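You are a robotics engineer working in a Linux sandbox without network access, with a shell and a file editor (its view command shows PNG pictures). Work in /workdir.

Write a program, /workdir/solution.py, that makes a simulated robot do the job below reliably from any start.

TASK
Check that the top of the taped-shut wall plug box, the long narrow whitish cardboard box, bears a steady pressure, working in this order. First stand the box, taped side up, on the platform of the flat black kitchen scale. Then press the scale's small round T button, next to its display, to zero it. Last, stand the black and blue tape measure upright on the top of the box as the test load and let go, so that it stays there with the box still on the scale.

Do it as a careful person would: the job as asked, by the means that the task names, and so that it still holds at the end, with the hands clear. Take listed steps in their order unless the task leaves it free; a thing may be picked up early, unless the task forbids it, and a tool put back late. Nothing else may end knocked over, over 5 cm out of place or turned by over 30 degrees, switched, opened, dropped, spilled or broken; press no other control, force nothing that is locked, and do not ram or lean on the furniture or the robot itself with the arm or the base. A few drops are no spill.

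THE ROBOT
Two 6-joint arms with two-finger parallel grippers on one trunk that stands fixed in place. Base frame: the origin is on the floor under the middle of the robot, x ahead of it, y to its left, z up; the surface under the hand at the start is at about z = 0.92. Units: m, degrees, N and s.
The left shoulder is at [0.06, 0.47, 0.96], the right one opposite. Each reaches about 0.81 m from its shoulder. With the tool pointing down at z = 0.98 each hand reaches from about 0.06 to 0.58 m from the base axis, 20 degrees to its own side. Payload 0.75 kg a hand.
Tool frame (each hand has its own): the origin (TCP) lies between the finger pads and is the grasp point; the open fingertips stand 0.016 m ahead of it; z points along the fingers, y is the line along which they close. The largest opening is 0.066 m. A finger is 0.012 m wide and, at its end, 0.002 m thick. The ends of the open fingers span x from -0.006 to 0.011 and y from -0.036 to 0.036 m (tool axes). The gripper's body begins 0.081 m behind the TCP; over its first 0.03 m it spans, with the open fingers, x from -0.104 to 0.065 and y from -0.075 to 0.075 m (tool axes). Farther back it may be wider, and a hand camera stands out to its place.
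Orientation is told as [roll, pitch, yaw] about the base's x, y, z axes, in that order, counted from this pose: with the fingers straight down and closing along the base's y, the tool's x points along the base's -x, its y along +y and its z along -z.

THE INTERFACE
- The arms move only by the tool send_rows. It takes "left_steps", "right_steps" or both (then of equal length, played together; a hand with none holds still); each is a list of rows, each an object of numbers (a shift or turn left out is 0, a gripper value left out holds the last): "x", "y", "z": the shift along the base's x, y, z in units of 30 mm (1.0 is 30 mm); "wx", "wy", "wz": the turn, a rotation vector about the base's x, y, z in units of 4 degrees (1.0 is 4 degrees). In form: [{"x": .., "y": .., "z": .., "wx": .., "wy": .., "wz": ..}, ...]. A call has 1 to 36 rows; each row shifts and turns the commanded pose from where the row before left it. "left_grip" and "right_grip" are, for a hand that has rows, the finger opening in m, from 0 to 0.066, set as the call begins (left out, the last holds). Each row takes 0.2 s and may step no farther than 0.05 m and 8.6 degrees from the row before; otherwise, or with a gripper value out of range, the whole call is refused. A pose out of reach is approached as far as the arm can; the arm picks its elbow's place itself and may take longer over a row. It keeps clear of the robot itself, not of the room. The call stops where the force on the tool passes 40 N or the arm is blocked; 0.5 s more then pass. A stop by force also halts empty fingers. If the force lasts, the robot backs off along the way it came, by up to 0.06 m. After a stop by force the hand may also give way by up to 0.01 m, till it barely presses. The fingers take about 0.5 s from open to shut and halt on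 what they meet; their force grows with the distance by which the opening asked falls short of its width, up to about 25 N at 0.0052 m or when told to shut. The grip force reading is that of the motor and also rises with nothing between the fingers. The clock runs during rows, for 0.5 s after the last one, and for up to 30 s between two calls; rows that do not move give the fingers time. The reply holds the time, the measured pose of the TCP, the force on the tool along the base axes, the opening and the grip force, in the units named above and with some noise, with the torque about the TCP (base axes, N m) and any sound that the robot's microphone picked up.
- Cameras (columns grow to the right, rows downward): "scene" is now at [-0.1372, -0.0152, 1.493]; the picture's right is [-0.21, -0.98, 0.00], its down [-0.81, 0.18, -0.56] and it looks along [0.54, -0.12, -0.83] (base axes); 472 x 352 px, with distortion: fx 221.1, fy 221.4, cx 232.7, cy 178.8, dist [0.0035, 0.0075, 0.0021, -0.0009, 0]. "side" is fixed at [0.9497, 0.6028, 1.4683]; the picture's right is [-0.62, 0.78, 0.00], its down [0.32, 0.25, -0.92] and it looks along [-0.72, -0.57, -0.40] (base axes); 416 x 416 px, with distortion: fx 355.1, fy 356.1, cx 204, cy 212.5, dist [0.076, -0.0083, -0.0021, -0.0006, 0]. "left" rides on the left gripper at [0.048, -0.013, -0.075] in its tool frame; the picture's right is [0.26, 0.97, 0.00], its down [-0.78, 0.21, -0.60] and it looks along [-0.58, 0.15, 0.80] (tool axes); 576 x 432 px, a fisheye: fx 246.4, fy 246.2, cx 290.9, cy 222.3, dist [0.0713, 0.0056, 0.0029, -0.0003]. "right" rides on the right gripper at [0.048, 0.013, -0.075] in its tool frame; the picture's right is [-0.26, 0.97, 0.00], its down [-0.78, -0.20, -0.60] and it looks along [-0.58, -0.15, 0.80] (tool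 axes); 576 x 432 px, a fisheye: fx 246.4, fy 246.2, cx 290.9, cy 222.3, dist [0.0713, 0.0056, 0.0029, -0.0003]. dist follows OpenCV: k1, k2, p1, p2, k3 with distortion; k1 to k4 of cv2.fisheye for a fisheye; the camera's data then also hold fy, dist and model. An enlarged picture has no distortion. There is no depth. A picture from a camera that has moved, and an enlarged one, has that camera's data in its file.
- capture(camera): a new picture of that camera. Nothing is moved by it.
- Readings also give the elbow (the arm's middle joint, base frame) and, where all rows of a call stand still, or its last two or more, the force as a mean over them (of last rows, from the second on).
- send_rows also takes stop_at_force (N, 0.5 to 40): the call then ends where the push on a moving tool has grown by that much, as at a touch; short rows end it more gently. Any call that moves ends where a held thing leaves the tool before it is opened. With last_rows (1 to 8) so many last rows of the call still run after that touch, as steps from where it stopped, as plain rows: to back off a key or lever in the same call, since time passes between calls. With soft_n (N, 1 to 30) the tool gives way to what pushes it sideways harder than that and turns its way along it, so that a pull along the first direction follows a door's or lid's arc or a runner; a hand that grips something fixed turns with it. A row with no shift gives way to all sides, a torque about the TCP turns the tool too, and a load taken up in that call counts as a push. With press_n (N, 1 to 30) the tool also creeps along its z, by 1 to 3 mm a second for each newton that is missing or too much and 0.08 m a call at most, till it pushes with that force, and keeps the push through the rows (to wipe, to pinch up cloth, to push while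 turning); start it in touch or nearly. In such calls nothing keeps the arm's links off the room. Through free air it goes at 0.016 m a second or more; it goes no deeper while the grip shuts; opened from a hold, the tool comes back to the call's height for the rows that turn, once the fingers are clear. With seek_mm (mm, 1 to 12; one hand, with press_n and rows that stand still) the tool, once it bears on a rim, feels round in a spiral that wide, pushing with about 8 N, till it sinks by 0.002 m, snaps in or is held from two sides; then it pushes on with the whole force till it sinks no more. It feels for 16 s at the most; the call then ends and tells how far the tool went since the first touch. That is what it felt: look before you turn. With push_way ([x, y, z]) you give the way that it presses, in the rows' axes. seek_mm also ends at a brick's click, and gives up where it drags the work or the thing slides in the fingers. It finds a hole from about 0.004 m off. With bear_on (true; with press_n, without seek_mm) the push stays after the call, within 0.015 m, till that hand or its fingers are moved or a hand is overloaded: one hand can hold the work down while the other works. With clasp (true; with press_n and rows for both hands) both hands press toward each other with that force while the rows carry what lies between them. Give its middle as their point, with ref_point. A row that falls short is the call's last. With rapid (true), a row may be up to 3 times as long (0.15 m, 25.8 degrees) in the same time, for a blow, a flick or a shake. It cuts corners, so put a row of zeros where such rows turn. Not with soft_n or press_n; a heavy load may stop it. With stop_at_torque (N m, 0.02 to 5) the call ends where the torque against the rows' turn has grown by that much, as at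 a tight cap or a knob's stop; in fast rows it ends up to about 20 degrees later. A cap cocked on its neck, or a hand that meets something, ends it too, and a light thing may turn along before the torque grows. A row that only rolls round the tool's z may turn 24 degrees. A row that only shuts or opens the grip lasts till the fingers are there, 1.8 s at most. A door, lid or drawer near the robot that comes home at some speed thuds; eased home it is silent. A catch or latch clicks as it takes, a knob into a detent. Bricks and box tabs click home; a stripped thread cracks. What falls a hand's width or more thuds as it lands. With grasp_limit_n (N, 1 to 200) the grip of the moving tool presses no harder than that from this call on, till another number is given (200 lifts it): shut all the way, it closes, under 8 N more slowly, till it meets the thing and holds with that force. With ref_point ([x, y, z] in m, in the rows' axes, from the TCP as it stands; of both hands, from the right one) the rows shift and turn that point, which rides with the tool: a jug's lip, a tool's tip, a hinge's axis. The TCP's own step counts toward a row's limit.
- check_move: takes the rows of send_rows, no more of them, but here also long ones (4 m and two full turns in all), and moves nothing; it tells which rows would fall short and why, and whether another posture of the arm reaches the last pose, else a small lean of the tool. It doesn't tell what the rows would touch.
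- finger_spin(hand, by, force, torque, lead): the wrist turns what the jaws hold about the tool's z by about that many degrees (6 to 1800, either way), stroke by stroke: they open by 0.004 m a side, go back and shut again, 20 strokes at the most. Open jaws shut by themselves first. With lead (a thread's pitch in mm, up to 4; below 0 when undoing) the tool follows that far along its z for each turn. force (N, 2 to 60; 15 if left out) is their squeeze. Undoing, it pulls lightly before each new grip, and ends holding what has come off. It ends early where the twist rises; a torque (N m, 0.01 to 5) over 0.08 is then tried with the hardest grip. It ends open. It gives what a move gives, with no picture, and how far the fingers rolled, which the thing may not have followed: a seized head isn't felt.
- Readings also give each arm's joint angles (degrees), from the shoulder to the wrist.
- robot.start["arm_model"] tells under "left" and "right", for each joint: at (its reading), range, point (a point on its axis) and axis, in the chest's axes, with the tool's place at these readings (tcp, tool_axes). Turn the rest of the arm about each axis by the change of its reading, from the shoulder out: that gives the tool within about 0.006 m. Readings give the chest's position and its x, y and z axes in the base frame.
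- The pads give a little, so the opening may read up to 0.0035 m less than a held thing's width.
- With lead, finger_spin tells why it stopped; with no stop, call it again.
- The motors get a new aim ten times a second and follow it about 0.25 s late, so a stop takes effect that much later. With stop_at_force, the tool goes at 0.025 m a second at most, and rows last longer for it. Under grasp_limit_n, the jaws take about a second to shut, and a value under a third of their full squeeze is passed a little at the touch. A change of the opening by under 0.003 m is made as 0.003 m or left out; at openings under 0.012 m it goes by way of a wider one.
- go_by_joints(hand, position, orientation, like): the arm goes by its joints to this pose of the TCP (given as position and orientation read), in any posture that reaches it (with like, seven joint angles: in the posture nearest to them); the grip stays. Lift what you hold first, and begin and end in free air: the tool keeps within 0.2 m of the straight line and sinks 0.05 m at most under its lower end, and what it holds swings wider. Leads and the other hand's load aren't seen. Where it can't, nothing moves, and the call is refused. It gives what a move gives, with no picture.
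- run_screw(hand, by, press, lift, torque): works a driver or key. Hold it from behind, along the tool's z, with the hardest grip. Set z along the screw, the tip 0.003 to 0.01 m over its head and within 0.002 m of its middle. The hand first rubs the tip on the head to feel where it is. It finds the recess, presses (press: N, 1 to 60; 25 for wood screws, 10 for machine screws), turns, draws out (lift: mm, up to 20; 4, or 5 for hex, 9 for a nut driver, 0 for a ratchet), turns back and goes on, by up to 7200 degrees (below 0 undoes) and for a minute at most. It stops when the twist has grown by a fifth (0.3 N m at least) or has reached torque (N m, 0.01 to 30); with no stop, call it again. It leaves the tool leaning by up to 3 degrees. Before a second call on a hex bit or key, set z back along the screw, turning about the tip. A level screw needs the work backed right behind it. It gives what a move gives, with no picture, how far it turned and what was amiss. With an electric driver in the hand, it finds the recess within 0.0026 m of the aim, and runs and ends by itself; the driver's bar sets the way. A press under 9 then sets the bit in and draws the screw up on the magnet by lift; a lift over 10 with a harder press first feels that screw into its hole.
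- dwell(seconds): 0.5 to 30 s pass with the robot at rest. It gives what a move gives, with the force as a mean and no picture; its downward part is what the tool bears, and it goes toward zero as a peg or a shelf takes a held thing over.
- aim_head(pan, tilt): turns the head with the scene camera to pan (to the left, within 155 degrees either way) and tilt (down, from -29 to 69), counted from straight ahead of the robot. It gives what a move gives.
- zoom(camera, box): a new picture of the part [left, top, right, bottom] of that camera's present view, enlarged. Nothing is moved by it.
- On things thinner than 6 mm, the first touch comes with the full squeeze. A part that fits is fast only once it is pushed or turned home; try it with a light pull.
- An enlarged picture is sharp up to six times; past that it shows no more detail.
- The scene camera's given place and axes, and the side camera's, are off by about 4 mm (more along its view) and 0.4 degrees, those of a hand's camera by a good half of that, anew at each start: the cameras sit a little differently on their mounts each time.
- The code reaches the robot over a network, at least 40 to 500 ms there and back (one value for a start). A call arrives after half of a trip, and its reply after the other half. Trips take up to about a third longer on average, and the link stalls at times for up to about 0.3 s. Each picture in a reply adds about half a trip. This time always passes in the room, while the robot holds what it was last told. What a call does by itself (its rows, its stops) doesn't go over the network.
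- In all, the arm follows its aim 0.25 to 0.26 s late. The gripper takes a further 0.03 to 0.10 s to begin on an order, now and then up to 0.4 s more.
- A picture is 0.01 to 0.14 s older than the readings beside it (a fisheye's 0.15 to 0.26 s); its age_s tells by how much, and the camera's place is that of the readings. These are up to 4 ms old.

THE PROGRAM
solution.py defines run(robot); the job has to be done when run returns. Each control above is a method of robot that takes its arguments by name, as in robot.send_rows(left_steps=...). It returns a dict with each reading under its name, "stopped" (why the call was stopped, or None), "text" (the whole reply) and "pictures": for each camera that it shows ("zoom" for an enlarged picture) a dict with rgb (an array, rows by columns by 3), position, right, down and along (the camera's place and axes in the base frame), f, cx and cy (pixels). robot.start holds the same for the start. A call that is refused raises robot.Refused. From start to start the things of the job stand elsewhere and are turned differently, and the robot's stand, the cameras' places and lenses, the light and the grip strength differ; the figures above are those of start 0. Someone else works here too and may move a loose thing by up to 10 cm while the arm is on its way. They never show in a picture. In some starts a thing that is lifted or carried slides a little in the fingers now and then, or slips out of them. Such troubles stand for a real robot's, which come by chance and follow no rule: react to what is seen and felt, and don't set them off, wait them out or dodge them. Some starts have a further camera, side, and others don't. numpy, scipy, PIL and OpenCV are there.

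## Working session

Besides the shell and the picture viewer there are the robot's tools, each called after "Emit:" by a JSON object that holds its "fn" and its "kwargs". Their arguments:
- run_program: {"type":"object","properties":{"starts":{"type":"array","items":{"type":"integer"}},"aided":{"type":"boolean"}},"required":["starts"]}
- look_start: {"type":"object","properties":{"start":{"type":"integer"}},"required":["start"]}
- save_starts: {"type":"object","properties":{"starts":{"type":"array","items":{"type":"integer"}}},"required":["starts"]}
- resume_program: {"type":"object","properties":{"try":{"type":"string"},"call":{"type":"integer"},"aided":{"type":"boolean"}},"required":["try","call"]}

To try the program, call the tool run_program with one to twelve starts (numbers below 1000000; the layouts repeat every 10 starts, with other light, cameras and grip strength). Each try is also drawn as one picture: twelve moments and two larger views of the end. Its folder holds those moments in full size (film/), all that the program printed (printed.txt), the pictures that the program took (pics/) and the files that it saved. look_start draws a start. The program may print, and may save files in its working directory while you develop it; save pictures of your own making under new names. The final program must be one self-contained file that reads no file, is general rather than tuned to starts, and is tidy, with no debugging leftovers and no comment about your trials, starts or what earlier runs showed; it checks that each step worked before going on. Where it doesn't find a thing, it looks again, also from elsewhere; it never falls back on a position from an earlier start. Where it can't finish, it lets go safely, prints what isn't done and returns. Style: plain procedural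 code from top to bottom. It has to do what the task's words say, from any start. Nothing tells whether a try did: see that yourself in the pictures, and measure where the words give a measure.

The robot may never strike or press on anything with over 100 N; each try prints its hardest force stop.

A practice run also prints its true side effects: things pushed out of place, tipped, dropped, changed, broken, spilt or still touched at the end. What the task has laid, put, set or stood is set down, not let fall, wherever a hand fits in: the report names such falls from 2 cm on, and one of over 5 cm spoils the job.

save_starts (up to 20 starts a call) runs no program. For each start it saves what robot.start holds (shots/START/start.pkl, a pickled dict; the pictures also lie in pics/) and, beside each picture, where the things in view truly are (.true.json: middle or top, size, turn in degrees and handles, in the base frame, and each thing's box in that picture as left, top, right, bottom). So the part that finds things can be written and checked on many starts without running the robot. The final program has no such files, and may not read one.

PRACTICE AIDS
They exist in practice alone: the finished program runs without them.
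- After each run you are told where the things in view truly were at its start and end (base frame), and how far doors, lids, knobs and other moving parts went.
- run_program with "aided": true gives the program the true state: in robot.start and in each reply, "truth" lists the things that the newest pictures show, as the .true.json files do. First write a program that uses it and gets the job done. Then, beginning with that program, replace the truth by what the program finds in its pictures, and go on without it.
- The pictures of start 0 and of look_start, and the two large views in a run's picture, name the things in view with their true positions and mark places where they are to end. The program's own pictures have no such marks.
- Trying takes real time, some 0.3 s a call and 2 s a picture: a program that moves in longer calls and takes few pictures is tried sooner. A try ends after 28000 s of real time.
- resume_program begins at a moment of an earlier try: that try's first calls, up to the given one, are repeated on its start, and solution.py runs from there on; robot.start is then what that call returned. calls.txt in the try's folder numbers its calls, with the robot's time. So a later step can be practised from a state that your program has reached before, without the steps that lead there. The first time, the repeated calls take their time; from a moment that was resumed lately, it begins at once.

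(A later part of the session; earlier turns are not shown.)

```bash
cd /workdir && cat src/arm.py src/look.py src/find.py
```

```text
"""Stand the box on the scale, zero the scale, then stand the tape measure on the box.

The things are found by fitting their shapes to the scene camera's pictures, and each hand homes in with its own
camera. A pose is a pair of position and rotation matrix, in the base frame unless told otherwise.
"""
from itertools import product

import cv2
import numpy as np
from scipy import ndimage
from scipy.optimize import least_squares
from scipy.spatial.transform import Rotation

# Poses and arm motion

UP = np.array([0.0, 0.0, 1.0])
DOWN = np.diag([-1.0, 1.0, -1.0])
SIDE = {"left": 1.0, "right": -1.0}
UPPER_ARM, FOREARM, HAND = 0.3059, 0.300, 0.200
FOREARM_TO_TOOL = np.array([[0.0, 0.0, 1.0], [0.0, 1.0, 0.0], [-1.0, 0.0, 0.0]])
state = {}


def turn(axis, degrees):
    return Rotation.from_euler(axis, degrees, degrees=True).as_matrix()


def spin(vector):
    return cv2.Rodrigues(np.asarray(vector, float))[0]


def spin_of(R):
    return Rotation.from_matrix(R).as_rotvec()


def heading(degrees):
    return np.array([np.cos(np.radians(degrees)), np.sin(np.radians(degrees)), 0.0])


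def tool_axes(azimuth, tilt):
    return turn("z", azimuth) @ turn("y", -tilt) @ DOWN


def shoulder(hand):
    return np.array([0.06, 0.47 * SIDE[hand], 0.96])


def joints_for(hand, p, R):
    """The arm's six angles for a pose of the tool, and how far the wrist then is from the shoulder."""
    w = p - HAND * R[:, 2] - shoulder(hand)
    d = np.linalg.norm(w)
    pan, rise = np.arctan2(w[1], w[0]), np.arcsin(w[2] / d)
    a = np.arccos(np.clip((d * d + UPPER_ARM ** 2 - FOREARM ** 2) / (2 * d * UPPER_ARM), -1, 1))
    b = np.arccos(np.clip((d * d + FOREARM ** 2 - UPPER_ARM ** 2) / (2 * d * FOREARM), -1, 1))
    M = (spin([0, 0, pan]) @ spin([0, b - rise, 0])).T @ R @ FOREARM_TO_TOOL.T
    wrist = [np.arctan2(M[1, 0], -M[2, 0]), np.arccos(np.clip(M[0, 0], -1, 1)), np.arctan2(M[0, 1], M[0, 2])]
    return np.degrees([pan, rise + a, rise - b] + wrist), d


def pose_for(hand, q):
    pan, upper, fore, roll, bend, twist = np.radians(q)
    Z = spin([0, 0, pan])
    F = Z @ spin([0, -fore, 0])
    R = F @ spin([roll, 0, 0]) @ spin([0, bend, 0]) @ spin([twist, 0, 0]) @ FOREARM_TO_TOOL
    elbow = shoulder(hand) + UPPER_ARM * Z @ [np.cos(upper), 0, np.sin(upper)]
    return elbow + FOREARM * F[:, 0] + HAND * R[:, 2], R


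def read_pose(hand):
    reply = state["reply"]
    R = Rotation.from_euler("xyz", reply[hand + "_orientation"], degrees=True).as_matrix() @ DOWN
    return np.array(reply[hand + "_position"], float), R


def distance(start, end, step, degrees):
    """In how many steps of this size one pose gets to the other."""
    angle = np.degrees(np.linalg.norm(spin_of(end[1] @ start[1].T)))
    return max(np.linalg.norm(end[0] - start[0]) / step, angle / degrees)


def between(start, end, shares):
    (p0, R0), (p1, R1) = start, end
    return [(p0 + t * (p1 - p0), spin(t * spin_of(R1 @ R0.T)) @ R0) for t in shares]


def play(robot, hand, poses, **options):
    """Send the hand through the poses; false if it was stopped. state[hand] keeps the commanded pose."""
    poses = [pose for a, b in zip([state[hand]] + poses, poses)
             for pose in between(a, b, np.linspace(0, 1, int(distance(a, b, 0.048, 8.4)) + 2)[1:])]
    for first in range(0, len(poses), 36):
        rows = []
        for p, R in poses[first:first + 36]:
            p0, R0 = state[hand]
            step = np.r_[(p - p0) / 0.03, np.degrees(spin_of(R @ R0.T)) / 4]
            rows.append(dict(zip(("x", "y", "z", "wx", "wy", "wz"), step.tolist())))
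            state[hand] = (p, R)
        state["reply"] = robot.send_rows(**{hand + "_steps": rows}, **options)
        if state["reply"]["stopped"]:
            dev("STOP", state["reply"]["stopped"])  #DEV
            state[hand] = read_pose(hand)
            return False
    return True


def eased(length):
    n = int(np.ceil(1.5 * length))
    t = np.arange(1, n + 1) / max(n, 1)
    return t * t * (3 - 2 * t) if n > 2 else t if n else np.ones(1)


def line(start, end, step):
    return between(start, end, eased(distance(start, end, step, 200 * step)))


def swing(hand, start, end):
    """The poses along which the joints turn evenly from start to end."""
    q0, q1 = joints_for(hand, *start)[0], joints_for(hand, *end)[0]
    fine = [pose_for(hand, q0 + t * (q1 - q0)) for t in np.linspace(0, 1, 21)]
    rate = max(distance(a, b, 0.04, 8) for a, b in zip(fine, fine[1:]))
    return [pose_for(hand, q0 + t * (q1 - q0)) for t in eased(max(20 * rate, np.abs(q1 - q0).max() / 12))]


def nudge(robot, hand, goal):
    """Shift the command by what the measured pose lacks of the goal."""
    (p, R), (p0, R0) = read_pose(hand), state[hand]
    return play(robot, hand, line(state[hand], (p0 + goal[0] - p, goal[1] @ R.T @ R0), 0.015))


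def settle(robot, hand, goal):
    for _ in range(2):
        if not nudge(robot, hand, goal):
            return False
        if np.linalg.norm(goal[0] - read_pose(hand)[0]) < 0.004:
            break
    return True


def grip(robot, hand, width, rows=4, **options):
    play(robot, hand, [state[hand]] * rows, **{hand + "_grip": width}, **options)


def chained(outer, inner):
    return outer[0] + outer[1] @ inner[0], outer[1] @ inner[1]


def inverse(pose):
    return -pose[0] @ pose[1], pose[1].T


def raised(pose, height):
    return pose[0] + height * UP, pose[1]


def park(robot, hand):
    rest = np.array([0.27, 0.52 * SIDE[hand], 1.18]), tool_axes(10 * SIDE[hand], 10)
    if np.linalg.norm(state[hand][0] - rest[0]) > 0.01:
        play(robot, hand, swing(hand, state[hand], rest), **{hand + "_grip": 0.066})


# Fitting edges to a picture

def project(pic, X):
    d = np.asarray(X, float) - pic["position"]
    x, y, z = d @ pic["right"], d @ pic["down"], d @ pic["along"]
    k = pic.get("dist")
    if pic.get("model") == "fisheye":
        r = np.hypot(x, y) + 1e-12
        t = np.arctan2(r, z)
        s = t * (1 + t * t * (k[0] + t * t * (k[1] + t * t * (k[2] + t * t * k[3])))) / r
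        x, y = x * s, y * s
    else:
        z = np.maximum(z, 1e-3)
        x, y = x / z, y / z
        if k is not None:
            r = x * x + y * y
            s = 1 + r * (k[0] + r * (k[1] + r * k[4]))
            x, y = (x * s + 2 * k[2] * x * y + k[3] * (r + 2 * x * x),
                    y * s + 2 * k[3] * x * y + k[2] * (r + 2 * y * y))
    return np.stack([pic["cx"] + pic["f"] * x, pic["cy"] + pic.get("fy", pic["f"]) * y], axis=-1)


# Looking

def close_up(robot, point, radius):
    scene = state["scene"]
    height, width = scene["rgb"].shape[:2]
    pixels = radius * scene["f"] / np.linalg.norm(point - scene["position"])
    half = min(pixels, height / 2 - 1) * np.array([width / height, 1])
    middle = np.clip(project(scene, point), half, [width, height] - half)
    window = np.r_[middle - half, middle + half].round().astype(int).tolist()
    return robot.zoom(camera="scene", box=window)["pictures"]["zoom"]


def hand_view(robot, hand):
    """A picture from the hand, its camera placed as the fingers in it show."""
    state["reply"] = robot.dwell(seconds=0.5)
    tool = read_pose(hand)
    pic = in_frame(robot.capture(camera=hand)["pictures"][hand], tool)
    fingers = state.get((hand, "fingers"), (ORIGIN, 0))
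    if fingers[1] < 0.8 and state["reply"][hand + "_grip_width"] > 0.0655:
        fingers = state[hand, "fingers"] = max(fingers, fit_fingers(pic), key=lambda fit: fit[1])
        dev("fingers", hand, fingers[0][0] * 1e3, fingers[1])  #DEV
    return in_frame(in_frame(pic, fingers[0]), inverse(tool))


def check_box(robot, guess):
    pic = close_up(robot, guess[0], 0.15)
    for spread, least in ((spread_of(0.012, 0.006, 0.6, 6), 0.7), (spread_of(0.014, 0.01, 5, 8), 0.85)):
        pose, share = fit_box(pic, guess, spread)
        dev("box", pose, share)  #DEV
        if share > least:
            return pose
    return None


def read_display(robot, scale):
    pic = close_up(robot, placed(scale, DISPLAY[None])[0], 0.09)
    spread = spread_of(0.004, 0.002, 0.3, 1)
    pose, share = fit_edges(pic, whiteness(pic), scale, panel_edges, spread, (6, 4, 3, 2, 1))
    return display_text(pic, pose) if share > 0.6 else None


def check_scale(robot, guess):
    pic = close_up(robot, guess[0], 0.14)
    for yaw in (0, 180):
        pose, share = fit_scale(pic, (guess[0], guess[1] @ turn("z", yaw)), spread_of(0.008, 0.006, 0.5, 4))
        dev("scale", pose, share)  #DEV
        if share > 0.5 and read_display(robot, pose):
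            return pose
    return None


def check_panel(robot, guess):
    pic = close_up(robot, placed(guess, DISPLAY[None])[0], 0.09)
    pose, share = fit_panel(pic, guess, spread_of(0.01, 0.003, 0.3, 3))
    dev("panel", pose, share)  #DEV
    return pose if share > 0.7 and read_display(robot, pose) else None


def check_tape(robot, guess):
    """The tape measure's pose, standing or, where that fits clearly better, lying on its side."""
    pic, turns = close_up(robot, guess[0], 0.09), [turn("z", yaw) for yaw in range(0, 360, 20)]
    pose, match = fit_tape(pic, [(guess[0], R) for R in turns], spread_of(0.012, 0.005, 0.6, 12))
    dev("tape", pose, match)  #DEV
    if match < 0.94:
        starts = [(guess[0] - 0.012 * UP, R @ turn("x", side)) for R in turns for side in (-90, 90)]
        lying, better = fit_tape(pic, starts, spread_of(0.012, 0.005, 4, 12))
        dev("lying", lying, better)  #DEV
        if better > max(match + 0.02, 0.9):
            return lying
    return pose if match > 0.85 else None


def find(robot, guesses_of, check, expected=None):
    """Search the bench from several head poses; gives the first pose that a close-up bears out, or None."""
    for pan, tilt in ((0, 45), (22, 50), (-22, 50), (0, 38)):
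        if state.get("head") != (pan, tilt):
            state["head"], state["reply"] = (pan, tilt), robot.aim_head(pan=pan, tilt=tilt)
        state["scene"] = robot.capture(camera="scene")["pictures"]["scene"]
        for guess in ([expected] if expected else []) + guesses_of(state["scene"]):
            pose = check(robot, guess)
            if pose:
                return pose
    return None


def aligned(pose, like):
    """The pose or its half turn, whichever points the way of the other."""
    return pose if pose[1][:, 0] @ like[1][:, 0] > 0 else (pose[0], pose[1] @ turn("z", 180))


def seen_from_hand(robot, hand, kind, guess, spread, in_front=None):
    """Where the thing is in the frame of this hand's readings, or None."""
    pic = hand_view(robot, hand)
    if kind in ("tape", "lying"):
        pose, share = fit_tape(pic, [guess, (guess[0], guess[1] @ turn("z", 180))], spread)
    elif kind == "box":
        pose, share = fit_box(pic, guess, spread, in_front)
    else:
        pose, share = fit_panel(pic, guess, spread)
    dev("hand sees", kind, pose, share, true(kind))  #DEV
    keep(kind, pic, guess, spread, pose, share, in_front)  #DEV
    return aligned(pose, guess) if share > (0.5 if kind == "scale" else 0.65) else None


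# Where on the bench the things may be

def upright(x, y, z, yaw):
    return np.array([x, y, z], float), turn("z", yaw)


def yaw_of(pose):
    return np.degrees(np.arctan2(pose[1][1, 0], pose[1][0, 0]))


def bench_grid(z, step):
    return flat_grid(np.arange(0.2, 0.7, step), np.arange(-0.6, 0.6, step), z)


def strongest(places, value, count, apart):
    """The indices of the highest values whose places lie apart."""
    value, best = value.copy(), []
    while len(best) < count and value.max() > -np.inf:
        best.append(int(value.argmax()))
        value[np.linalg.norm(places - places[best[-1]], axis=1) < apart] = -np.inf
    return best


def box_guesses(pic):
    layer = without_print(whiteness(pic), 3)
    slope, grid = slopes(layer, 2.0), bench_grid(BENCH + BOX[2] / 2, 0.008)
    bright = sample(layer, project(pic, grid))
    places, poses, value = grid[bright > np.median(bright) + 0.25], [], []
    cells = np.round(places[:, :2] / 0.08)
    for cell in np.unique(cells, axis=0):
        near = places[(cells == cell).all(axis=1)]
        for yaw in range(0, 180, 8):
            edges = box_edges((near.mean(axis=0), turn("z", yaw)), pic["position"])
            score = edge_score(pic, slope, (near, turn("z", yaw)), (edges[0][::3], edges[1][::3]), 0.6).mean(axis=1)
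            poses.append((near[score.argmax()], turn("z", yaw)))
            value.append(score.max())
    return [poses[k] for k in strongest(np.array([p[0] for p in poses]), np.array(value), 3, 0.06)] if poses else []


def scale_guesses(pic):
    layer = whiteness(pic)
    grid = bench_grid(BENCH + SCALE_HEIGHT, 0.004)
    view = sample(layer, project(pic, grid))
    spot = cv2.GaussianBlur(view, (0, 0), 2.5) - ndimage.percentile_filter(view, 70, size=21)
    slope, poses, value = slopes(without_print(layer, 3), 1.2), [], []
    for k in strongest(grid.reshape(-1, 3), spot.ravel(), 12, 0.04):
        near = grid.reshape(-1, 3)[k] + np.mgrid[-0.012:0.0121:0.004, -0.012:0.0121:0.004, 0:1].reshape(3, -1).T
        for yaw in range(0, 360, 5):
            R = turn("z", yaw)
            score = edge_score(pic, slope, (near - R @ DISPLAY, R), scale_edges(), 0.5).mean(axis=1)
            poses.append((near[score.argmax()] - R @ DISPLAY, R))
            value.append(score.max())
    return [poses[k] for k in strongest(np.array([p[0] for p in poses]), np.array(value), 3, 0.04)]


def tape_guesses(pic):
    grid = bench_grid(BENCH + 0.04, 0.004)
    blue = cv2.GaussianBlur(sample(blueness(pic), project(pic, grid)), (0, 0), 5).ravel()
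    places = grid.reshape(-1, 3)
    spots = [places[k] for k in strongest(places, blue, 7, 0.07) if blue[k] > 0.004]
    return [upright(x, y, BENCH + 0.0335, 0) for x, y, _ in sorted(spots, key=lambda spot: spot[0])]
```

```bash
cd /workdir && ls runs/017_start3 runs/017_start9 | head -40; cat src/tape.py; cat runs/017_start3/log.txt | cut -c1-220 | tail -45 | grep -v ' in \| off'
```

```text
runs/017_start3:
calls.pkl
calls.txt
film
film.png
kept.pkl
log.txt
pics
printed.txt
solution.py

runs/017_start9:
calls.pkl
calls.txt
film
film.png
kept.pkl
log.txt
pics
printed.txt
solution.py


# The tape measure in a picture

def blueness(pic):
    """How much each pixel has of the tape measure's royal blue; greener blues count as none."""
    soft = cv2.GaussianBlur(pic["rgb"].astype(np.float32), (0, 0), 0.7)
    rgb, clipped = np.log(soft + 12), soft[..., 2] > 240
    green, blue = (rgb[..., k] - rgb[..., 0] - np.median(rgb[..., k] - rgb[..., 0]) for k in (1, 2))
    blue = np.where(clipped, np.maximum(blue, green / 0.36), blue)
    return np.clip((blue - 0.2) / 0.25, 0, 1) * np.clip((0.42 * blue - green + 0.03) / 0.04, 0, 1)


def slab(outline, low, high):
    return np.array([[x, y, z] for x, z in outline for y in (low, high)])


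def oval(x, z, long, short, lean=0.0, count=28):
    a = np.linspace(0, 2 * np.pi, count, endpoint=False)
    c, s = np.cos(np.radians(lean)), np.sin(np.radians(lean))
    return np.c_[long * np.cos(a), short * np.sin(a)] @ [[c, s], [-s, c]] + [x, z]


def oblong(x, z, long, short):
    return [[x + a * long, z + b * short] for a in (-1, 1) for b in (-1, 1)]


def disc(side):
    rim, face = oval(-0.002, -0.001, 0.0267, 0.0267), oval(-0.002, -0.001, 0.0252, 0.0252)
    return np.r_[slab(rim, 0.016 * side, 0.0176 * side), slab(face, 0.0192 * side, 0.0192 * side)]


TAPE_OUTLINE = np.r_[oval(-0.002, -0.001, 0.033, 0.033), [[-0.0355, -0.0335], [0.0355, -0.0335], [0.0345, -0.01]]]
TAPE_PARTS = {
    "body": np.r_[slab(TAPE_OUTLINE, -0.014, 0.014), slab(0.935 * TAPE_OUTLINE, -0.016, 0.016)],
    "label disc": disc(-1),
    "clip disc": disc(1),
    "label": slab(oblong(-0.002, -0.001, 0.0195, 0.0115), -0.0192, -0.0192),
    "clip": slab(oblong(-0.002, -0.001, 0.011, 0.0235), 0.019, 0.0198),
    "lock": np.r_[slab(oval(0.0213, 0.0259, 0.0095, 0.0028, -35, 12), -0.0036, 0.0036),
                  slab(oval(0.0213, 0.0259, 0.0057, 0.0017, -35, 12), -0.0072, 0.0072)]}


def draw_tape(pic, pose, corner, size, shrink):
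    """The blue that the tape measure shows in this pose, painted from back to front."""
    eye = (pic["position"] - pose[0]) @ pose[1]
    lock = TAPE_PARTS["lock"].mean(axis=0)
    order = ["body", "lock"] if (eye - lock) @ lock > 0 else ["lock", "body"]
    for side, names in ((-1, ["label disc", "label"]), (1, ["clip disc", "clip"])):
        order = order + names if side * eye[1] > 0.0176 else names[::-1] + order
    canvas = np.zeros((size * 3, size * 3), np.uint8)
    for name in order:
        uv = ((project(pic, placed(pose, TAPE_PARTS[name])) - corner) / shrink * 3 + 1) * 16
        hull = cv2.convexHull(np.clip(uv, -1e5, 1e5).astype(np.int32))
        cv2.fillConvexPoly(canvas, hull, 255 if name.endswith(("disc", "lock")) else 0, cv2.LINE_8, 4)
    return cv2.resize(canvas, (size, size), interpolation=cv2.INTER_AREA).astype(np.float32) / 255


def tape_window(pic, pose, size):
    """The blue around the pose, which of it lies in the picture, and the window's corner and scale."""
    blue = blueness(pic)
    half = 0.075 * pic["f"] / np.linalg.norm(pose[0] - pic["position"])
    shrink, corner = 2 * half / size, project(pic, pose[0]) - half
    grid = np.stack(np.meshgrid(np.arange(size), np.arange(size)), axis=-1) * shrink + corner
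    seen = sample(cv2.GaussianBlur(blue, (0, 0), 0.3 * shrink), grid)
    return seen, sample(np.ones_like(blue), grid), corner, shrink


def slid_onto_blue(pic, pose, window, reach):
    """The pose shifted across the view to where its blue pattern matches best."""
    seen, _, corner, shrink = window
    drawn = cv2.GaussianBlur(draw_tape(pic, pose, corner, len(seen), shrink), (0, 0), 1.5)
    n = int(reach * len(seen) / 0.15)
    match = cv2.matchTemplate(np.pad(seen, n), drawn, cv2.TM_CCORR)
    v, u = np.unravel_index(match.argmax(), match.shape)
    slope = (project(pic, pose[0] + 0.001 * np.eye(3)) - project(pic, pose[0])).T / 0.001
    return np.r_[np.linalg.pinv(slope) @ np.array([u - n, v - n]) * shrink, 0, 0, 0]


def fit_tape(pic, starts, spread, size=120):
    """The pose near one of the starts that best explains the blue in the picture, and how well it does."""
    window = seen, valid, corner, shrink = tape_window(pic, starts[0], size)
    probe = spread_of(0.0006, 0.0006, 1.2, 1.2)
    fits = [(0, pose, slid_onto_blue(pic, pose, window, k * spread[0] + 0.004)) for pose in starts for k in (1, 3)]
    for blur in (3, 1.8, 1):
        def misfit(pose, x):
            error = draw_tape(pic, shifted(pose, x), corner, size, shrink) * valid - seen
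            return np.r_[cv2.GaussianBlur(error, (0, 0), blur)[::2, ::2].ravel() * blur, 0.7 * x / spread]

        for k, (_, pose, x) in enumerate(fits):
            r = misfit(pose, x)
            for _ in range(7):
                J = np.array([misfit(pose, x + d) - misfit(pose, x - d) for d in np.diag(probe)]).T / 2
                step = np.linalg.lstsq(J, -r, rcond=None)[0] * probe
                options = [(misfit(pose, x + a * step), x + a * step) for a in (2, 1, 0.4)]
                r2, x2 = min(options, key=lambda option: option[0] @ option[0])
                if r2 @ r2 > r @ r - 0.05:
                    break
                r, x = r2, x2
            fits[k] = (r @ r, pose, x)
        fits = sorted(fits, key=lambda fit: fit[0])[:max(1, len(fits) // 3)]
    pose = shifted(*fits[0][1:])
    drawn = cv2.GaussianBlur(draw_tape(pic, pose, corner, size, shrink) * valid, (0, 0), 1)
    body = project(pic, placed(pose, TAPE_PARTS["body"] * [1.1, 1.5, 1.1]))
    outline = cv2.convexHull(((body - corner) / shrink).astype(np.int32))
    seen = cv2.GaussianBlur(seen * cv2.fillConvexPoly(np.zeros_like(seen), outline, 1), (0, 0), 1)
    return pose, float((drawn * seen).sum() / np.sqrt(np.square(drawn).sum() * np.square(seen).sum() + 1e-6))
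[79 172.6] carried <[0.3566, -0.0954, 0.9724] [-177.4, 49.3, 176.8]> 0.0225 TRUE [0.379, -0.089, 0.936] yaw 90.0 tilt 90 z [0.92, 0.952]
[82 183.6] left TRUE [0.379, -0.089, 0.936] yaw 90.0 tilt 90 z [0.92, 0.952]
[84 183.6] tape <[0.345, -0.076, 0.961] [-0.3, -0.1, -176.2]> 0.6264
[84 183.6] lying <[0.362, -0.0781, 0.9428] [-86.3, -1.3, 89.4]> 0.987
[84 183.6] ROUND x <[0.362, -0.0781, 0.9428] [-86.3, -1.3, 89.4]> TRUE [0.379, -0.089, 0.936] yaw 90.0 tilt 90 z [0.92, 0.952]
[84 183.6] plan lying right <[-0.002, -0.0127, 0.0424] [-180.0, -36.0, 90.0]> <[0.325, -0.08, 0.9535] [0.0, 0.0, -120.0]>
[88 203.2] fingers right [-0.8, 0.2, 1.9] 0.7973
[88 203.2] hand sees lying <[0.378, -0.1024, 0.9354] [-85.3, 2.5, 88.7]> 0.9557 TRUE [0.379, -0.089, 0.936] yaw 90.0 tilt 90 z [0.92, 0.952]
[91 209.2] fingers right [-0.8, 0.2, 1.9] 0.7973
[91 209.2] hand sees lying <[0.3824, -0.1012, 0.9316] [-84.2, 2.5, 88.6]> 0.9387 TRUE [0.379, -0.089, 0.936] yaw 90.0 tilt 90 z [0.92, 0.952]
[94 214.7] fingers right [-0.8, 0.2, 1.9] 0.7973
[94 214.7] hand sees lying <[0.3854, -0.0999, 0.9291] [-82.4, 2.1, 88.4]> 0.93 TRUE [0.379, -0.089, 0.936] yaw 90.0 tilt 90 z [0.92, 0.952]
[103 227.7] grip 0.0651 21.3 <[-0.002, -0.0127, 0.0174] [-180.0, -36.0, 90.0]> TRUE [0.386, -0.091, 0.936] yaw 87.0 tilt 90 z [0.92, 0.952]
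[105 230.8] carried <[0.374, -0.0986, 0.974] [179.5, 49.7, 178.9]> 0.0129 TRUE [0.385, -0.089, 0.936] yaw 92.0 tilt 90 z [0.92, 0.952]
[108 241.9] left TRUE [0.385, -0.089, 0.936] yaw 92.0 tilt 90 z [0.92, 0.952]
[110 241.9] tape <[0.3487, -0.0771, 0.9622] [-0.3, -0.1, -175.4]> 0.6342
[110 241.9] lying <[0.3667, -0.0787, 0.9429] [-85.8, -2.2, 93.7]> 0.9865
[110 241.9] ROUND x <[0.3667, -0.0787, 0.9429] [-85.8, -2.2, 93.7]> TRUE [0.385, -0.089, 0.936] yaw 92.0 tilt 90 z [0.92, 0.952]
[110 241.9] plan lying right <[-0.002, -0.0127, 0.0424] [-180.0, -36.0, 90.0]> <[0.325, -0.08, 0.9535] [0.0, 0.0, -120.0]>
[114 262.2] hand sees lying <[0.3839, -0.1031, 0.9333] [-81.7, -0.0, 93.5]> 0.9341 TRUE [0.385, -0.089, 0.936] yaw 92.0 tilt 90 z [0.92, 0.952]
[117 265.9] hand sees lying <[0.3848, -0.1017, 0.9313] [-81.3, -0.0, 93.3]> 0.9401 TRUE [0.385, -0.089, 0.936] yaw 92.0 tilt 90 z [0.92, 0.952]
[120 268.7] hand sees lying <[0.3872, -0.1001, 0.9295] [-80.5, -0.2, 93.3]> 0.9369 TRUE [0.385, -0.089, 0.936] yaw 92.0 tilt 90 z [0.92, 0.952]
[128 278.0] grip 0.0628 21.2 <[-0.002, -0.0127, 0.0174] [-180.0, -36.0, 90.0]> TRUE [0.391, -0.094, 0.936] yaw 91.0 tilt 90 z [0.92, 0.952]
[129 280.4] carried <[0.3744, -0.1012, 0.971] [177.9, 49.2, -177.9]> 0.0219 TRUE [0.398, -0.089, 0.936] yaw 100.0 tilt 90 z [0.92, 0.952]
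[132 291.3] left TRUE [0.398, -0.089, 0.936] yaw 100.0 tilt 90 z [0.92, 0.952]
```

```bash
cd /workdir && sed -n 50,70p runs/017_start9/calls.txt | cut -c1-260
```

```text
50 123.3 s send_rows
51 124.6 s send_rows
52 125.8 s send_rows
53 127.3 s send_rows
54 128.6 s send_rows
55 131.2 s send_rows
56 133.4 s send_rows
57 134.8 s send_rows
58 143.0 s send_rows
59 149.0 s send_rows
60 150.3 s send_rows
61 151.6 s send_rows
62 152.9 s send_rows
63 154.8 s send_rows
64 156.6 s send_rows
65 160.0 s send_rows
66 166.6 s send_rows
67 167.1 s capture
68 167.8 s zoom
69 177.7 s zoom
70 185.2 s zoom
```

View /workdir/runs/017_start3/film.png

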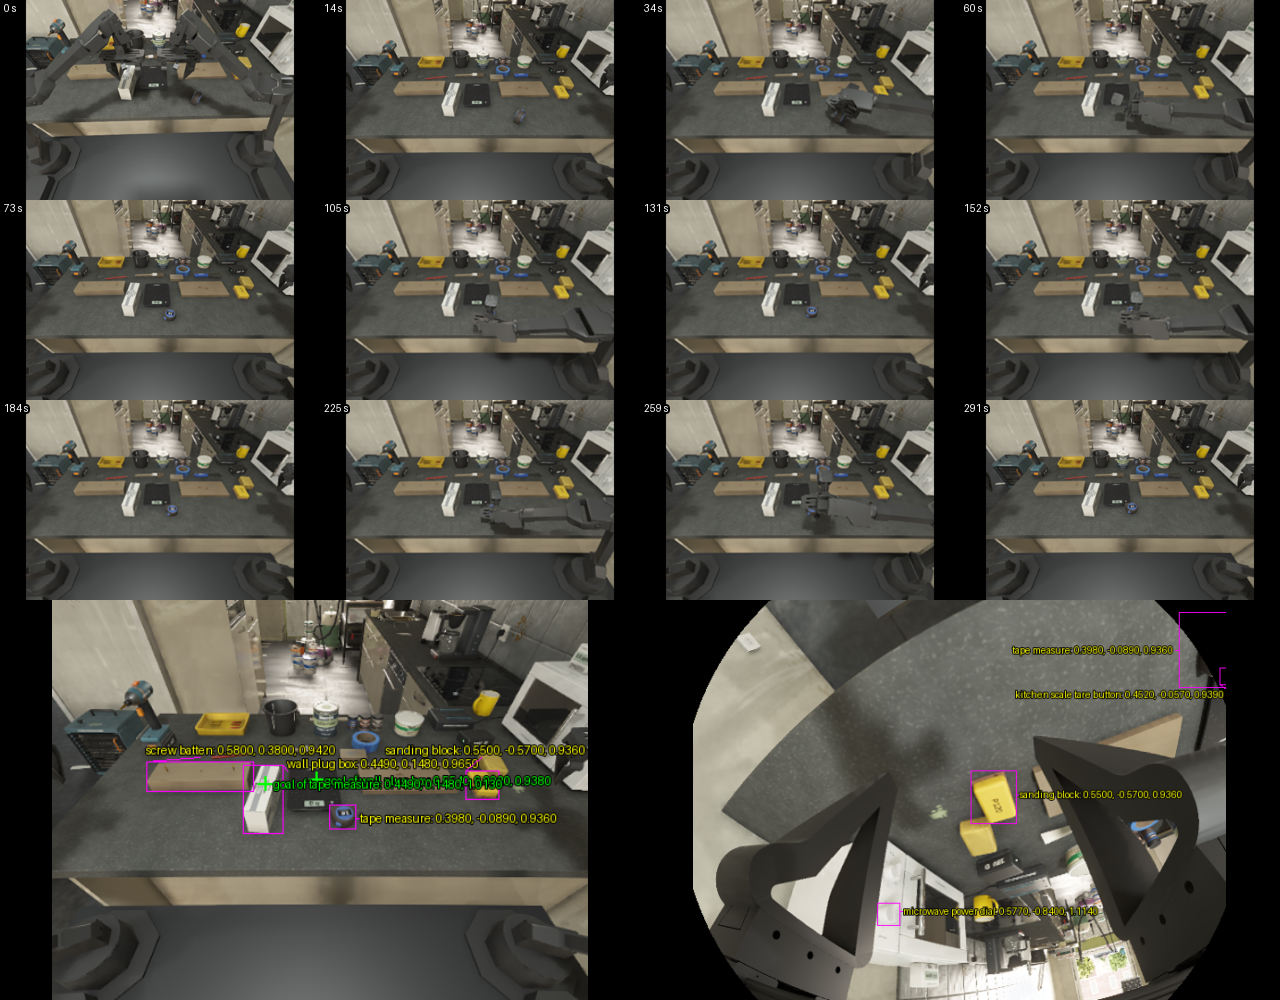

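```bash
cd /workdir && grep -n '' runs/017_start3/log.txt | sed -n '58,72p;80,92p' | cut -c1-200; cat tr.py; ls runs/017_start3/pics | tr '\n' ' '
```

```text
58:[71 162.2] in [-1.3, 0.3, 0.0] TRUE [0.368, -0.085, 0.936] yaw 85.0 tilt 90 z [0.92, 0.952]
59:[72 163.1] in [-1.7, 3.1, -0.2] TRUE [0.368, -0.085, 0.936] yaw 85.0 tilt 90 z [0.92, 0.952]
60:[73 164.1] in [-0.0, 0.4, 1.4] TRUE [0.368, -0.085, 0.936] yaw 85.0 tilt 90 z [0.92, 0.952]
61:[74 164.9] in [0.6, -0.4, 0.3] TRUE [0.368, -0.085, 0.936] yaw 85.0 tilt 90 z [0.92, 0.952]
62:[75 165.7] in [0.5, -1.9, 0.2] TRUE [0.368, -0.085, 0.936] yaw 85.0 tilt 90 z [0.92, 0.952]
63:[78 170.0] grip 0.0635 21.7 <[-0.002, -0.0127, 0.0174] [-180.0, -36.0, 90.0]> TRUE [0.374, -0.089, 0.936] yaw 83.0 tilt 90 z [0.92, 0.952]
64:[79 172.6] STOP stopped in row 5 (right hand): the held thing left the tool; the commanded pose is now the measured one
65:[79 172.6] carried <[0.3566, -0.0954, 0.9724] [-177.4, 49.3, 176.8]> 0.0225 TRUE [0.379, -0.089, 0.936] yaw 90.0 tilt 90 z [0.92, 0.952]
66:[82 183.6] left TRUE [0.379, -0.089, 0.936] yaw 90.0 tilt 90 z [0.92, 0.952]
67:[84 183.6] tape <[0.345, -0.076, 0.961] [-0.3, -0.1, -176.2]> 0.6264
68:[84 183.6] lying <[0.362, -0.0781, 0.9428] [-86.3, -1.3, 89.4]> 0.987
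69:[84 183.6] ROUND x <[0.362, -0.0781, 0.9428] [-86.3, -1.3, 89.4]> TRUE [0.379, -0.089, 0.936] yaw 90.0 tilt 90 z [0.92, 0.952]
70:[84 183.6] plan lying right <[-0.002, -0.0127, 0.0424] [-180.0, -36.0, 90.0]> <[0.325, -0.08, 0.9535] [0.0, 0.0, -120.0]>
71:[88 203.2] fingers right [-0.8, 0.2, 1.9] 0.7973
72:[88 203.2] hand sees lying <[0.378, -0.1024, 0.9354] [-85.3, 2.5, 88.7]> 0.9557 TRUE [0.379, -0.089, 0.936] yaw 90.0 tilt 90 z [0.92, 0.952]
80:[95 218.8] in [3.1, -3.8, -0.2] TRUE [0.379, -0.089, 0.936] yaw 90.0 tilt 90 z [0.92, 0.952]
81:[96 219.6] in [0.2, -0.4, -1.6] TRUE [0.379, -0.089, 0.936] yaw 90.0 tilt 90 z [0.92, 0.952]
82:[97 220.4] in [-1.8, 1.6, 0.0] TRUE [0.379, -0.089, 0.936] yaw 90.0 tilt 90 z [0.92, 0.952]
83:[98 221.5] in [-1.8, 3.0, 1.6] TRUE [0.379, -0.089, 0.936] yaw 90.0 tilt 90 z [0.92, 0.952]
84:[99 222.5] in [0.5, -0.6, 1.8] TRUE [0.379, -0.089, 0.936] yaw 90.0 tilt 90 z [0.92, 0.952]
85:[100 223.4] in [0.5, -1.5, 1.6] TRUE [0.379, -0.089, 0.936] yaw 90.0 tilt 90 z [0.92, 0.952]
86:[103 227.7] grip 0.0651 21.3 <[-0.002, -0.0127, 0.0174] [-180.0, -36.0, 90.0]> TRUE [0.386, -0.091, 0.936] yaw 87.0 tilt 90 z [0.92, 0.952]
87:[105 230.8] STOP stopped in row 1 (right hand): the held thing left the tool; the commanded pose is now the measured one
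88:[105 230.8] carried <[0.374, -0.0986, 0.974] [179.5, 49.7, 178.9]> 0.0129 TRUE [0.385, -0.089, 0.936] yaw 92.0 tilt 90 z [0.92, 0.952]
89:[108 241.9] left TRUE [0.385, -0.089, 0.936] yaw 92.0 tilt 90 z [0.92, 0.952]
90:[110 241.9] tape <[0.3487, -0.0771, 0.9622] [-0.3, -0.1, -175.4]> 0.6342
91:[110 241.9] lying <[0.3667, -0.0787, 0.9429] [-85.8, -2.2, 93.7]> 0.9865
92:[110 241.9] ROUND x <[0.3667, -0.0787, 0.9429] [-85.8, -2.2, 93.7]> TRUE [0.385, -0.089, 0.936] yaw 92.0 tilt 90 z [0.92, 0.952]
import pickle,sys
L=pickle.load(open(f'/workdir/runs/{sys.argv[1]}/calls.pkl','rb')); a,b=int(sys.argv[2]),int(sys.argv[3]); h=sys.argv[4] if len(sys.argv)>4 else 'left'; nm=sys.argv[5] if len(sys.argv)>5 else 'wall plug box'
for l in L[a-1:b]:
    r=l[3]; t=[t for t in r.get('truth') or [] if t['name']==nm]
    if 'time' in r: print(l[0],l[1][:5],r['time'],r[h+'_position'],r[h+'_orientation'],r[h+'_grip_width'],r[h+'_grasp_force'],r[h+'_wrist_torque'],t and (t[0]['centre'],t[0]['yaw'],t[0]['tilt']),r['stopped'] or '',[x for x in r['text'].splitlines() if 'sound' in x or 'hear' in x])
000_left.json 000_left.png 000_right.json 000_right.png 000_scene.json 000_scene.png 000_side.json 000_side.png 005_scene.json 005_scene.png 006_zoom.json 006_zoom.png 007_scene.json 007_scene.png 008_zoom.json 008_zoom.png 013_right.json 013_right.png 017_right.json 017_right.png 021_right.json 021_right.png 045_scene.json 045_scene.png 046_zoom.json 046_zoom.png 051_right.json 051_right.png 055_right.json 055_right.png 059_right.json 059_right.png 074_scene.json 074_scene.png 075_zoom.json 075_zoom.png 080_right.json 080_right.png 084_right.json 084_right.png 087_right.json 087_right.png 104_scene.json 104_scene.png 105_zoom.json 105_zoom.png 110_right.json 110_right.png 113_right.json 113_right.png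 117_right.json 117_right.png 134_scene.json 134_scene.png 135_zoom.json 135_zoom.png 140_right.json 140_right.png 143_right.json 143_right.png 146_right.json 146_right.png 
```

```bash
cd /workdir && grep -v ' in \| off\| down\|fingers' runs/016_start418/log.txt | cut -c1-210 | tail -32; cat runs/016_start418/printed.txt | tail -5; python3 tr.py 016_start418 118 130 right 'tape measure' | cut -c1-250
```

```text
[134 199.9] tape <[0.3899, -0.2055, 0.9708] [0.4, -0.6, 47.4]> 0.7153
[135 199.9] tape <[0.3957, -0.2144, 0.9623] [0.2, -0.1, 36.0]> 0.6639
[136 199.9] tape <[0.4006, -0.2043, 0.9609] [-1.1, -0.3, -106.4]> 0.7125
[137 199.9] tape <[0.7041, -0.4067, 0.974] [-0.2, -0.1, 76.1]> 0.6096
[138 199.9] tape <[0.6919, -0.4033, 0.9557] [0.2, 0.3, 160.9]> 0.5458
[139 199.9] tape <[0.7001, -0.4509, 0.955] [-0.2, 0.6, 145.6]> 0.5108
[140 199.9] tape <[0.7035, -0.3023, 0.9577] [0.1, 0.0, 157.7]> 0.5989
[143 225.7] tape <[0.5903, -0.142, 1.0775] [-0.1, 0.1, -13.8]> 0.3528
[144 225.7] tape <[0.3989, -0.2083, 0.9659] [0.6, -1.2, 54.4]> 0.7355
[145 225.7] tape <[0.402, -0.2243, 0.959] [0.1, -0.6, 24.7]> 0.6765
[146 225.7] tape <[0.4036, -0.2086, 0.9614] [-1.3, -0.5, -109.2]> 0.7232
[147 225.7] tape <[0.6854, -0.4012, 0.9623] [1.1, 0.4, 160.5]> 0.518
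[148 225.7] tape <[0.7026, -0.4617, 0.9507] [-0.0, -0.1, 167.2]> 0.6044
[149 225.7] tape <[0.7383, -0.3284, 0.9637] [-0.0, 0.4, 0.6]> 0.6427
[150 225.7] tape <[0.7114, -0.3043, 0.9585] [-0.3, 0.8, 157.2]> 0.593
[153 245.9] tape <[0.5598, -0.1053, 1.0617] [-1.0, 0.3, -4.1]> 0.3495
[154 245.9] tape <[0.3597, -0.1904, 0.9632] [0.1, 0.4, 177.8]> 0.5308
[155 245.9] tape <[0.3983, -0.1997, 0.9635] [-1.0, -0.2, -103.9]> 0.7107
[156 245.9] tape <[0.4026, -0.2004, 0.9595] [-1.0, -0.2, -103.1]> 0.7287
[157 245.9] tape <[0.67, -0.3946, 0.9661] [-0.2, 0.0, 162.2]> 0.5346
[158 245.9] tape <[0.687, -0.4009, 0.9575] [0.2, 0.4, 160.7]> 0.5559
[159 245.9] tape <[0.7103, -0.4581, 0.9473] [0.2, 0.7, 159.9]> 0.514
[160 245.9] tape <[0.7017, -0.2987, 0.9591] [-0.2, 0.3, 160.6]> 0.5954
[163 267.1] tape <[0.5628, -0.1154, 1.0621] [0.3, 0.3, -8.3]> 0.195
[164 267.1] tape <[0.3893, -0.206, 0.9702] [0.4, -0.6, 47.2]> 0.7142
[165 267.1] tape <[0.3956, -0.212, 0.9627] [0.3, -0.5, 41.9]> 0.7276
[166 267.1] tape <[0.4, -0.2059, 0.9597] [-1.2, -0.3, -110.1]> 0.6941
[167 267.1] tape <[0.7016, -0.4049, 0.9761] [-0.2, -0.1, 74.1]> 0.6061
[168 267.1] tape <[0.6939, -0.4058, 0.9535] [0.1, 0.2, 161.3]> 0.5499
[169 267.1] tape <[0.7077, -0.4548, 0.95] [-0.1, 0.3, 157.8]> 0.5138
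[170 267.1] tape <[0.698, -0.3006, 0.9608] [-0.0, 0.2, 158.5]> 0.6039
[171 267.1] ROUND load TRUE [0.539, -0.094, 0.983] yaw 130.0 tilt 0 z [0.938, 1.028] TRUE [0.391, -0.192, 0.945] yaw -158.0 tilt 90 z [0.92, 0.97]
Not done: standing the tape measure on the box; the box or the tape measure wasn't found standing.
118 send_ 179.5 [0.4341, -0.3014, 0.9786] [3.5, -46.7, 56.1] 0.0659 0.1 [-0.02, 0.19, 0.29] ([0.439, -0.293, 0.953], -122.0, 1)  []
119 send_ 180.4 [0.4363, -0.297, 0.972] [3.4, -47.0, 56.2] 0.0659 0.1 [0.0, 0.2, 0.25] ([0.439, -0.293, 0.953], -122.0, 1)  []
120 send_ 181.1 [0.4383, -0.2936, 0.964] [3.5, -46.9, 56.2] 0.0659 0.1 [0.04, 0.21, 0.3] ([0.439, -0.293, 0.953], -122.0, 1)  []
121 send_ 181.9 [0.4384, -0.2933, 0.9634] [3.6, -46.8, 56.2] 0.0659 0.1 [0.02, 0.23, 0.3] ([0.439, -0.293, 0.953], -122.0, 1)  []
122 send_ 184.8 [0.438, -0.2933, 0.9624] [3.6, -46.6, 56.2] 0.032 21.7 [0.0, -0.21, -0.15] ([0.437, -0.292, 0.953], -121.0, 0)  []
123 send_ 186.2 [0.4357, -0.2937, 0.9823] [6.1, -45.0, 54.5] 0.032 21.9 [0.04, -0.2, -0.28] ([0.434, -0.293, 0.973], -121.0, 2)  []
124 send_ 187.9 [0.4392, -0.2929, 1.0044] [3.4, -47.0, 56.2] 0.0316 20.5 [-0.19, -0.22, -0.22] ([0.437, -0.292, 0.956], -120.0, 1)  []
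125 send_ 191.6 [0.4032, -0.2127, 1.0947] [0.4, -46.8, 35.1] 0.0 13.6 [0.13, -0.08, 0.02] ([0.391, -0.192, 0.945], -158.0, 90) stopped in row 12 (right hand): the held thing left the tool; the commanded pose is now the measured one []
126 send_ 193.4 [0.4031, -0.2128, 1.0945] [0.5, -46.7, 35.1] 0.0659 0.1 [-0.14, 0.29, 0.02] ([0.391, -0.192, 0.945], -158.0, 90)  []
127 send_ 196.3 [0.374, -0.2337, 1.1659] [0.5, -45.6, 34.9] 0.0659 0.0 [0.18, -0.28, 0.01] ([0.391, -0.192, 0.945], -158.0, 90)  []
128 send_ 199.9 [0.2734, -0.5199, 1.1804] [0.2, -9.4, -10.0] 0.0659 0.0 [0.03, -0.31, -0.02] ([0.391, -0.192, 0.945], -158.0, 90)  []
```

```bash
cd /workdir && grep -l 'left the tool' runs/*/log.txt | while read f; do echo $f; grep -B1 -A1 'left the tool' $f | cut -c1-170 | grep -v STOP; done
```

```text
runs/012_start3/log.txt
[133 194.4] carried <[0.3298, -0.2424, 1.0038] [-179.5, 60.4, 143.5]> 0.0317 TRUE [0.326, -0.236, 0.993] yaw -37.0 tilt 1 z [0.959, 1.027]
[134 197.2] carried <[0.3406, -0.2266, 1.0223] [177.9, 60.4, 150.1]> 0 TRUE [0.348, -0.23, 0.953] yaw -51.0 tilt 1 z [0.92, 0.987]
--
[160 237.7] grip 0.032 21.7 <[-0.0029, -0.0, 0.0091] [178.1, 59.9, 178.2]> TRUE [0.349, -0.228, 0.954] yaw -49.0 tilt 1 z [0.92, 0.987]
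[162 241.2] carried <[0.3558, -0.2377, 1.0114] [176.7, 59.9, 128.2]> 0 TRUE [0.355, -0.227, 0.953] yaw -44.0 tilt 1 z [0.92, 0.987]
runs/013_start34/log.txt
[57 87.4] held <[0.3594, 0.2138, 0.9599] [-3.0, -1.0, 130.0]> [0.96] TRUE [0.358, 0.207, 0.965] yaw -51.0 tilt 1 z [0.92, 1.011]
[59 92.5] carried <[0.3583, 0.1982, 1.0696] [-179.4, 36.3, 130.0]> 0 TRUE [0.352, 0.214, 0.965] yaw -49.0 tilt 0 z [0.92, 1.01]
runs/014_start62/log.txt
[30 52.1] held <[0.3204, 0.2501, 1.0041] [-0.4, 5.0, 23.6]> [0.98] TRUE [0.324, 0.25, 1.003] yaw 23.0 tilt 5 z [0.949, 1.057]
[31 60.5] carried <[0.3525, 0.1944, 1.0541] [-174.5, 39.8, 137.8]> 0.0343 TRUE [0.365, 0.184, 0.965] yaw -46.0 tilt 0 z [0.92, 1.01]
runs/014_start64/log.txt
[33 51.3] held <[0.3899, 0.1689, 1.014] [-1.3, 1.4, 130.0]> [0.96] TRUE [0.382, 0.17, 1.018] yaw -50.0 tilt 2 z [0.97, 1.066]
[35 56.0] carried <[0.3927, 0.1651, 1.0298] [-177.9, 41.5, 131.6]> 0.0158 TRUE [0.394, 0.156, 0.975] yaw -49.0 tilt 6 z [0.92, 1.03]
--
[77 114.0] held <[0.4507, 0.1076, 1.0069] [0.0, -5.0, 128.8]> [0.99] TRUE [0.441, 0.108, 1.013] yaw -51.0 tilt 6 z [0.958, 1.067]
[79 118.1] carried <[0.4556, 0.0997, 1.0788] [-177.7, 41.9, 131.2]> 0.0125 TRUE [0.449, 0.124, 0.978] yaw -50.0 tilt 8 z [0.92, 1.036]
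runs/014_start67/log.txt
[36 69.1] held <[0.3355, 0.2531, 1.0071] [-1.8, -0.6, 108.2]> [1.0] TRUE [0.332, 0.246, 1.004] yaw 108.0 tilt 0 z [0.959, 1.05]
[37 73.4] carried <[0.3504, 0.2155, 1.049] [-178.5, 43.2, 125.4]> 0.0133 TRUE [0.346, 0.222, 0.965] yaw 115.0 tilt 0 z [0.92, 1.01]
runs/014_start68/log.txt
[33 54.6] held <[0.3743, 0.1466, 0.9953] [0.2, -0.9, 5.1]> [0.75, 0.76, 0.65, 0.13] TRUE [0.375, 0.141, 0.997] yaw -175.0 tilt 1 z [0.951, 1.044]
[34 58.9] carried <[0.3485, 0.113, 1.0359] [-178.7, 56.6, 177.9]> 0.0308 TRUE [0.374, 0.139, 0.965] yaw -174.0 tilt 0 z [0.92, 1.01]
runs/016_start414/log.txt
[30 50.3] held <[0.2955, 0.1929, 1.007] [-1.9, 0.5, 124.3]> [0.9] TRUE [0.3, 0.195, 1.007] yaw -56.0 tilt 1 z [0.96, 1.054]
[31 54.4] carried <[0.3219, 0.2158, 1.0297] [-178.8, 37.5, 127.8]> 0.0136 TRUE [0.303, 0.197, 0.965] yaw -57.0 tilt 0 z [0.92, 1.01]
runs/016_start418/log.txt
[124 187.9] carried <[0.4392, -0.2929, 1.0044] [176.6, 47.0, -123.8]> 0.0316 TRUE [0.437, -0.292, 0.956] yaw -120.0 tilt 1 z [0.922, 0.99]
[125 191.6] carried <[0.4032, -0.2127, 1.0947] [179.6, 46.8, -144.9]> 0 TRUE [0.391, -0.192, 0.945] yaw -158.0 tilt 90 z [0.92, 0.97]
runs/017_start3/log.txt
[78 170.0] grip 0.0635 21.7 <[-0.002, -0.0127, 0.0174] [-180.0, -36.0, 90.0]> TRUE [0.374, -0.089, 0.936] yaw 83.0 tilt 90 z [0.92, 0.952]
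[79 172.6] carried <[0.3566, -0.0954, 0.9724] [-177.4, 49.3, 176.8]> 0.0225 TRUE [0.379, -0.089, 0.936] yaw 90.0 tilt 90 z [0.92, 0.952]
--
[103 227.7] grip 0.0651 21.3 <[-0.002, -0.0127, 0.0174] [-180.0, -36.0, 90.0]> TRUE [0.386, -0.091, 0.936] yaw 87.0 tilt 90 z [0.92, 0.952]
[105 230.8] carried <[0.374, -0.0986, 0.974] [179.5, 49.7, 178.9]> 0.0129 TRUE [0.385, -0.089, 0.936] yaw 92.0 tilt 90 z [0.92, 0.952]
--
[128 278.0] grip 0.0628 21.2 <[-0.002, -0.0127, 0.0174] [-180.0, -36.0, 90.0]> TRUE [0.391, -0.094, 0.936] yaw 91.0 tilt 90 z [0.92, 0.952]
[129 280.4] carried <[0.3744, -0.1012, 0.971] [177.9, 49.2, -177.9]> 0.0219 TRUE [0.398, -0.089, 0.936] yaw 100.0 tilt 90 z [0.92, 0.952]
```

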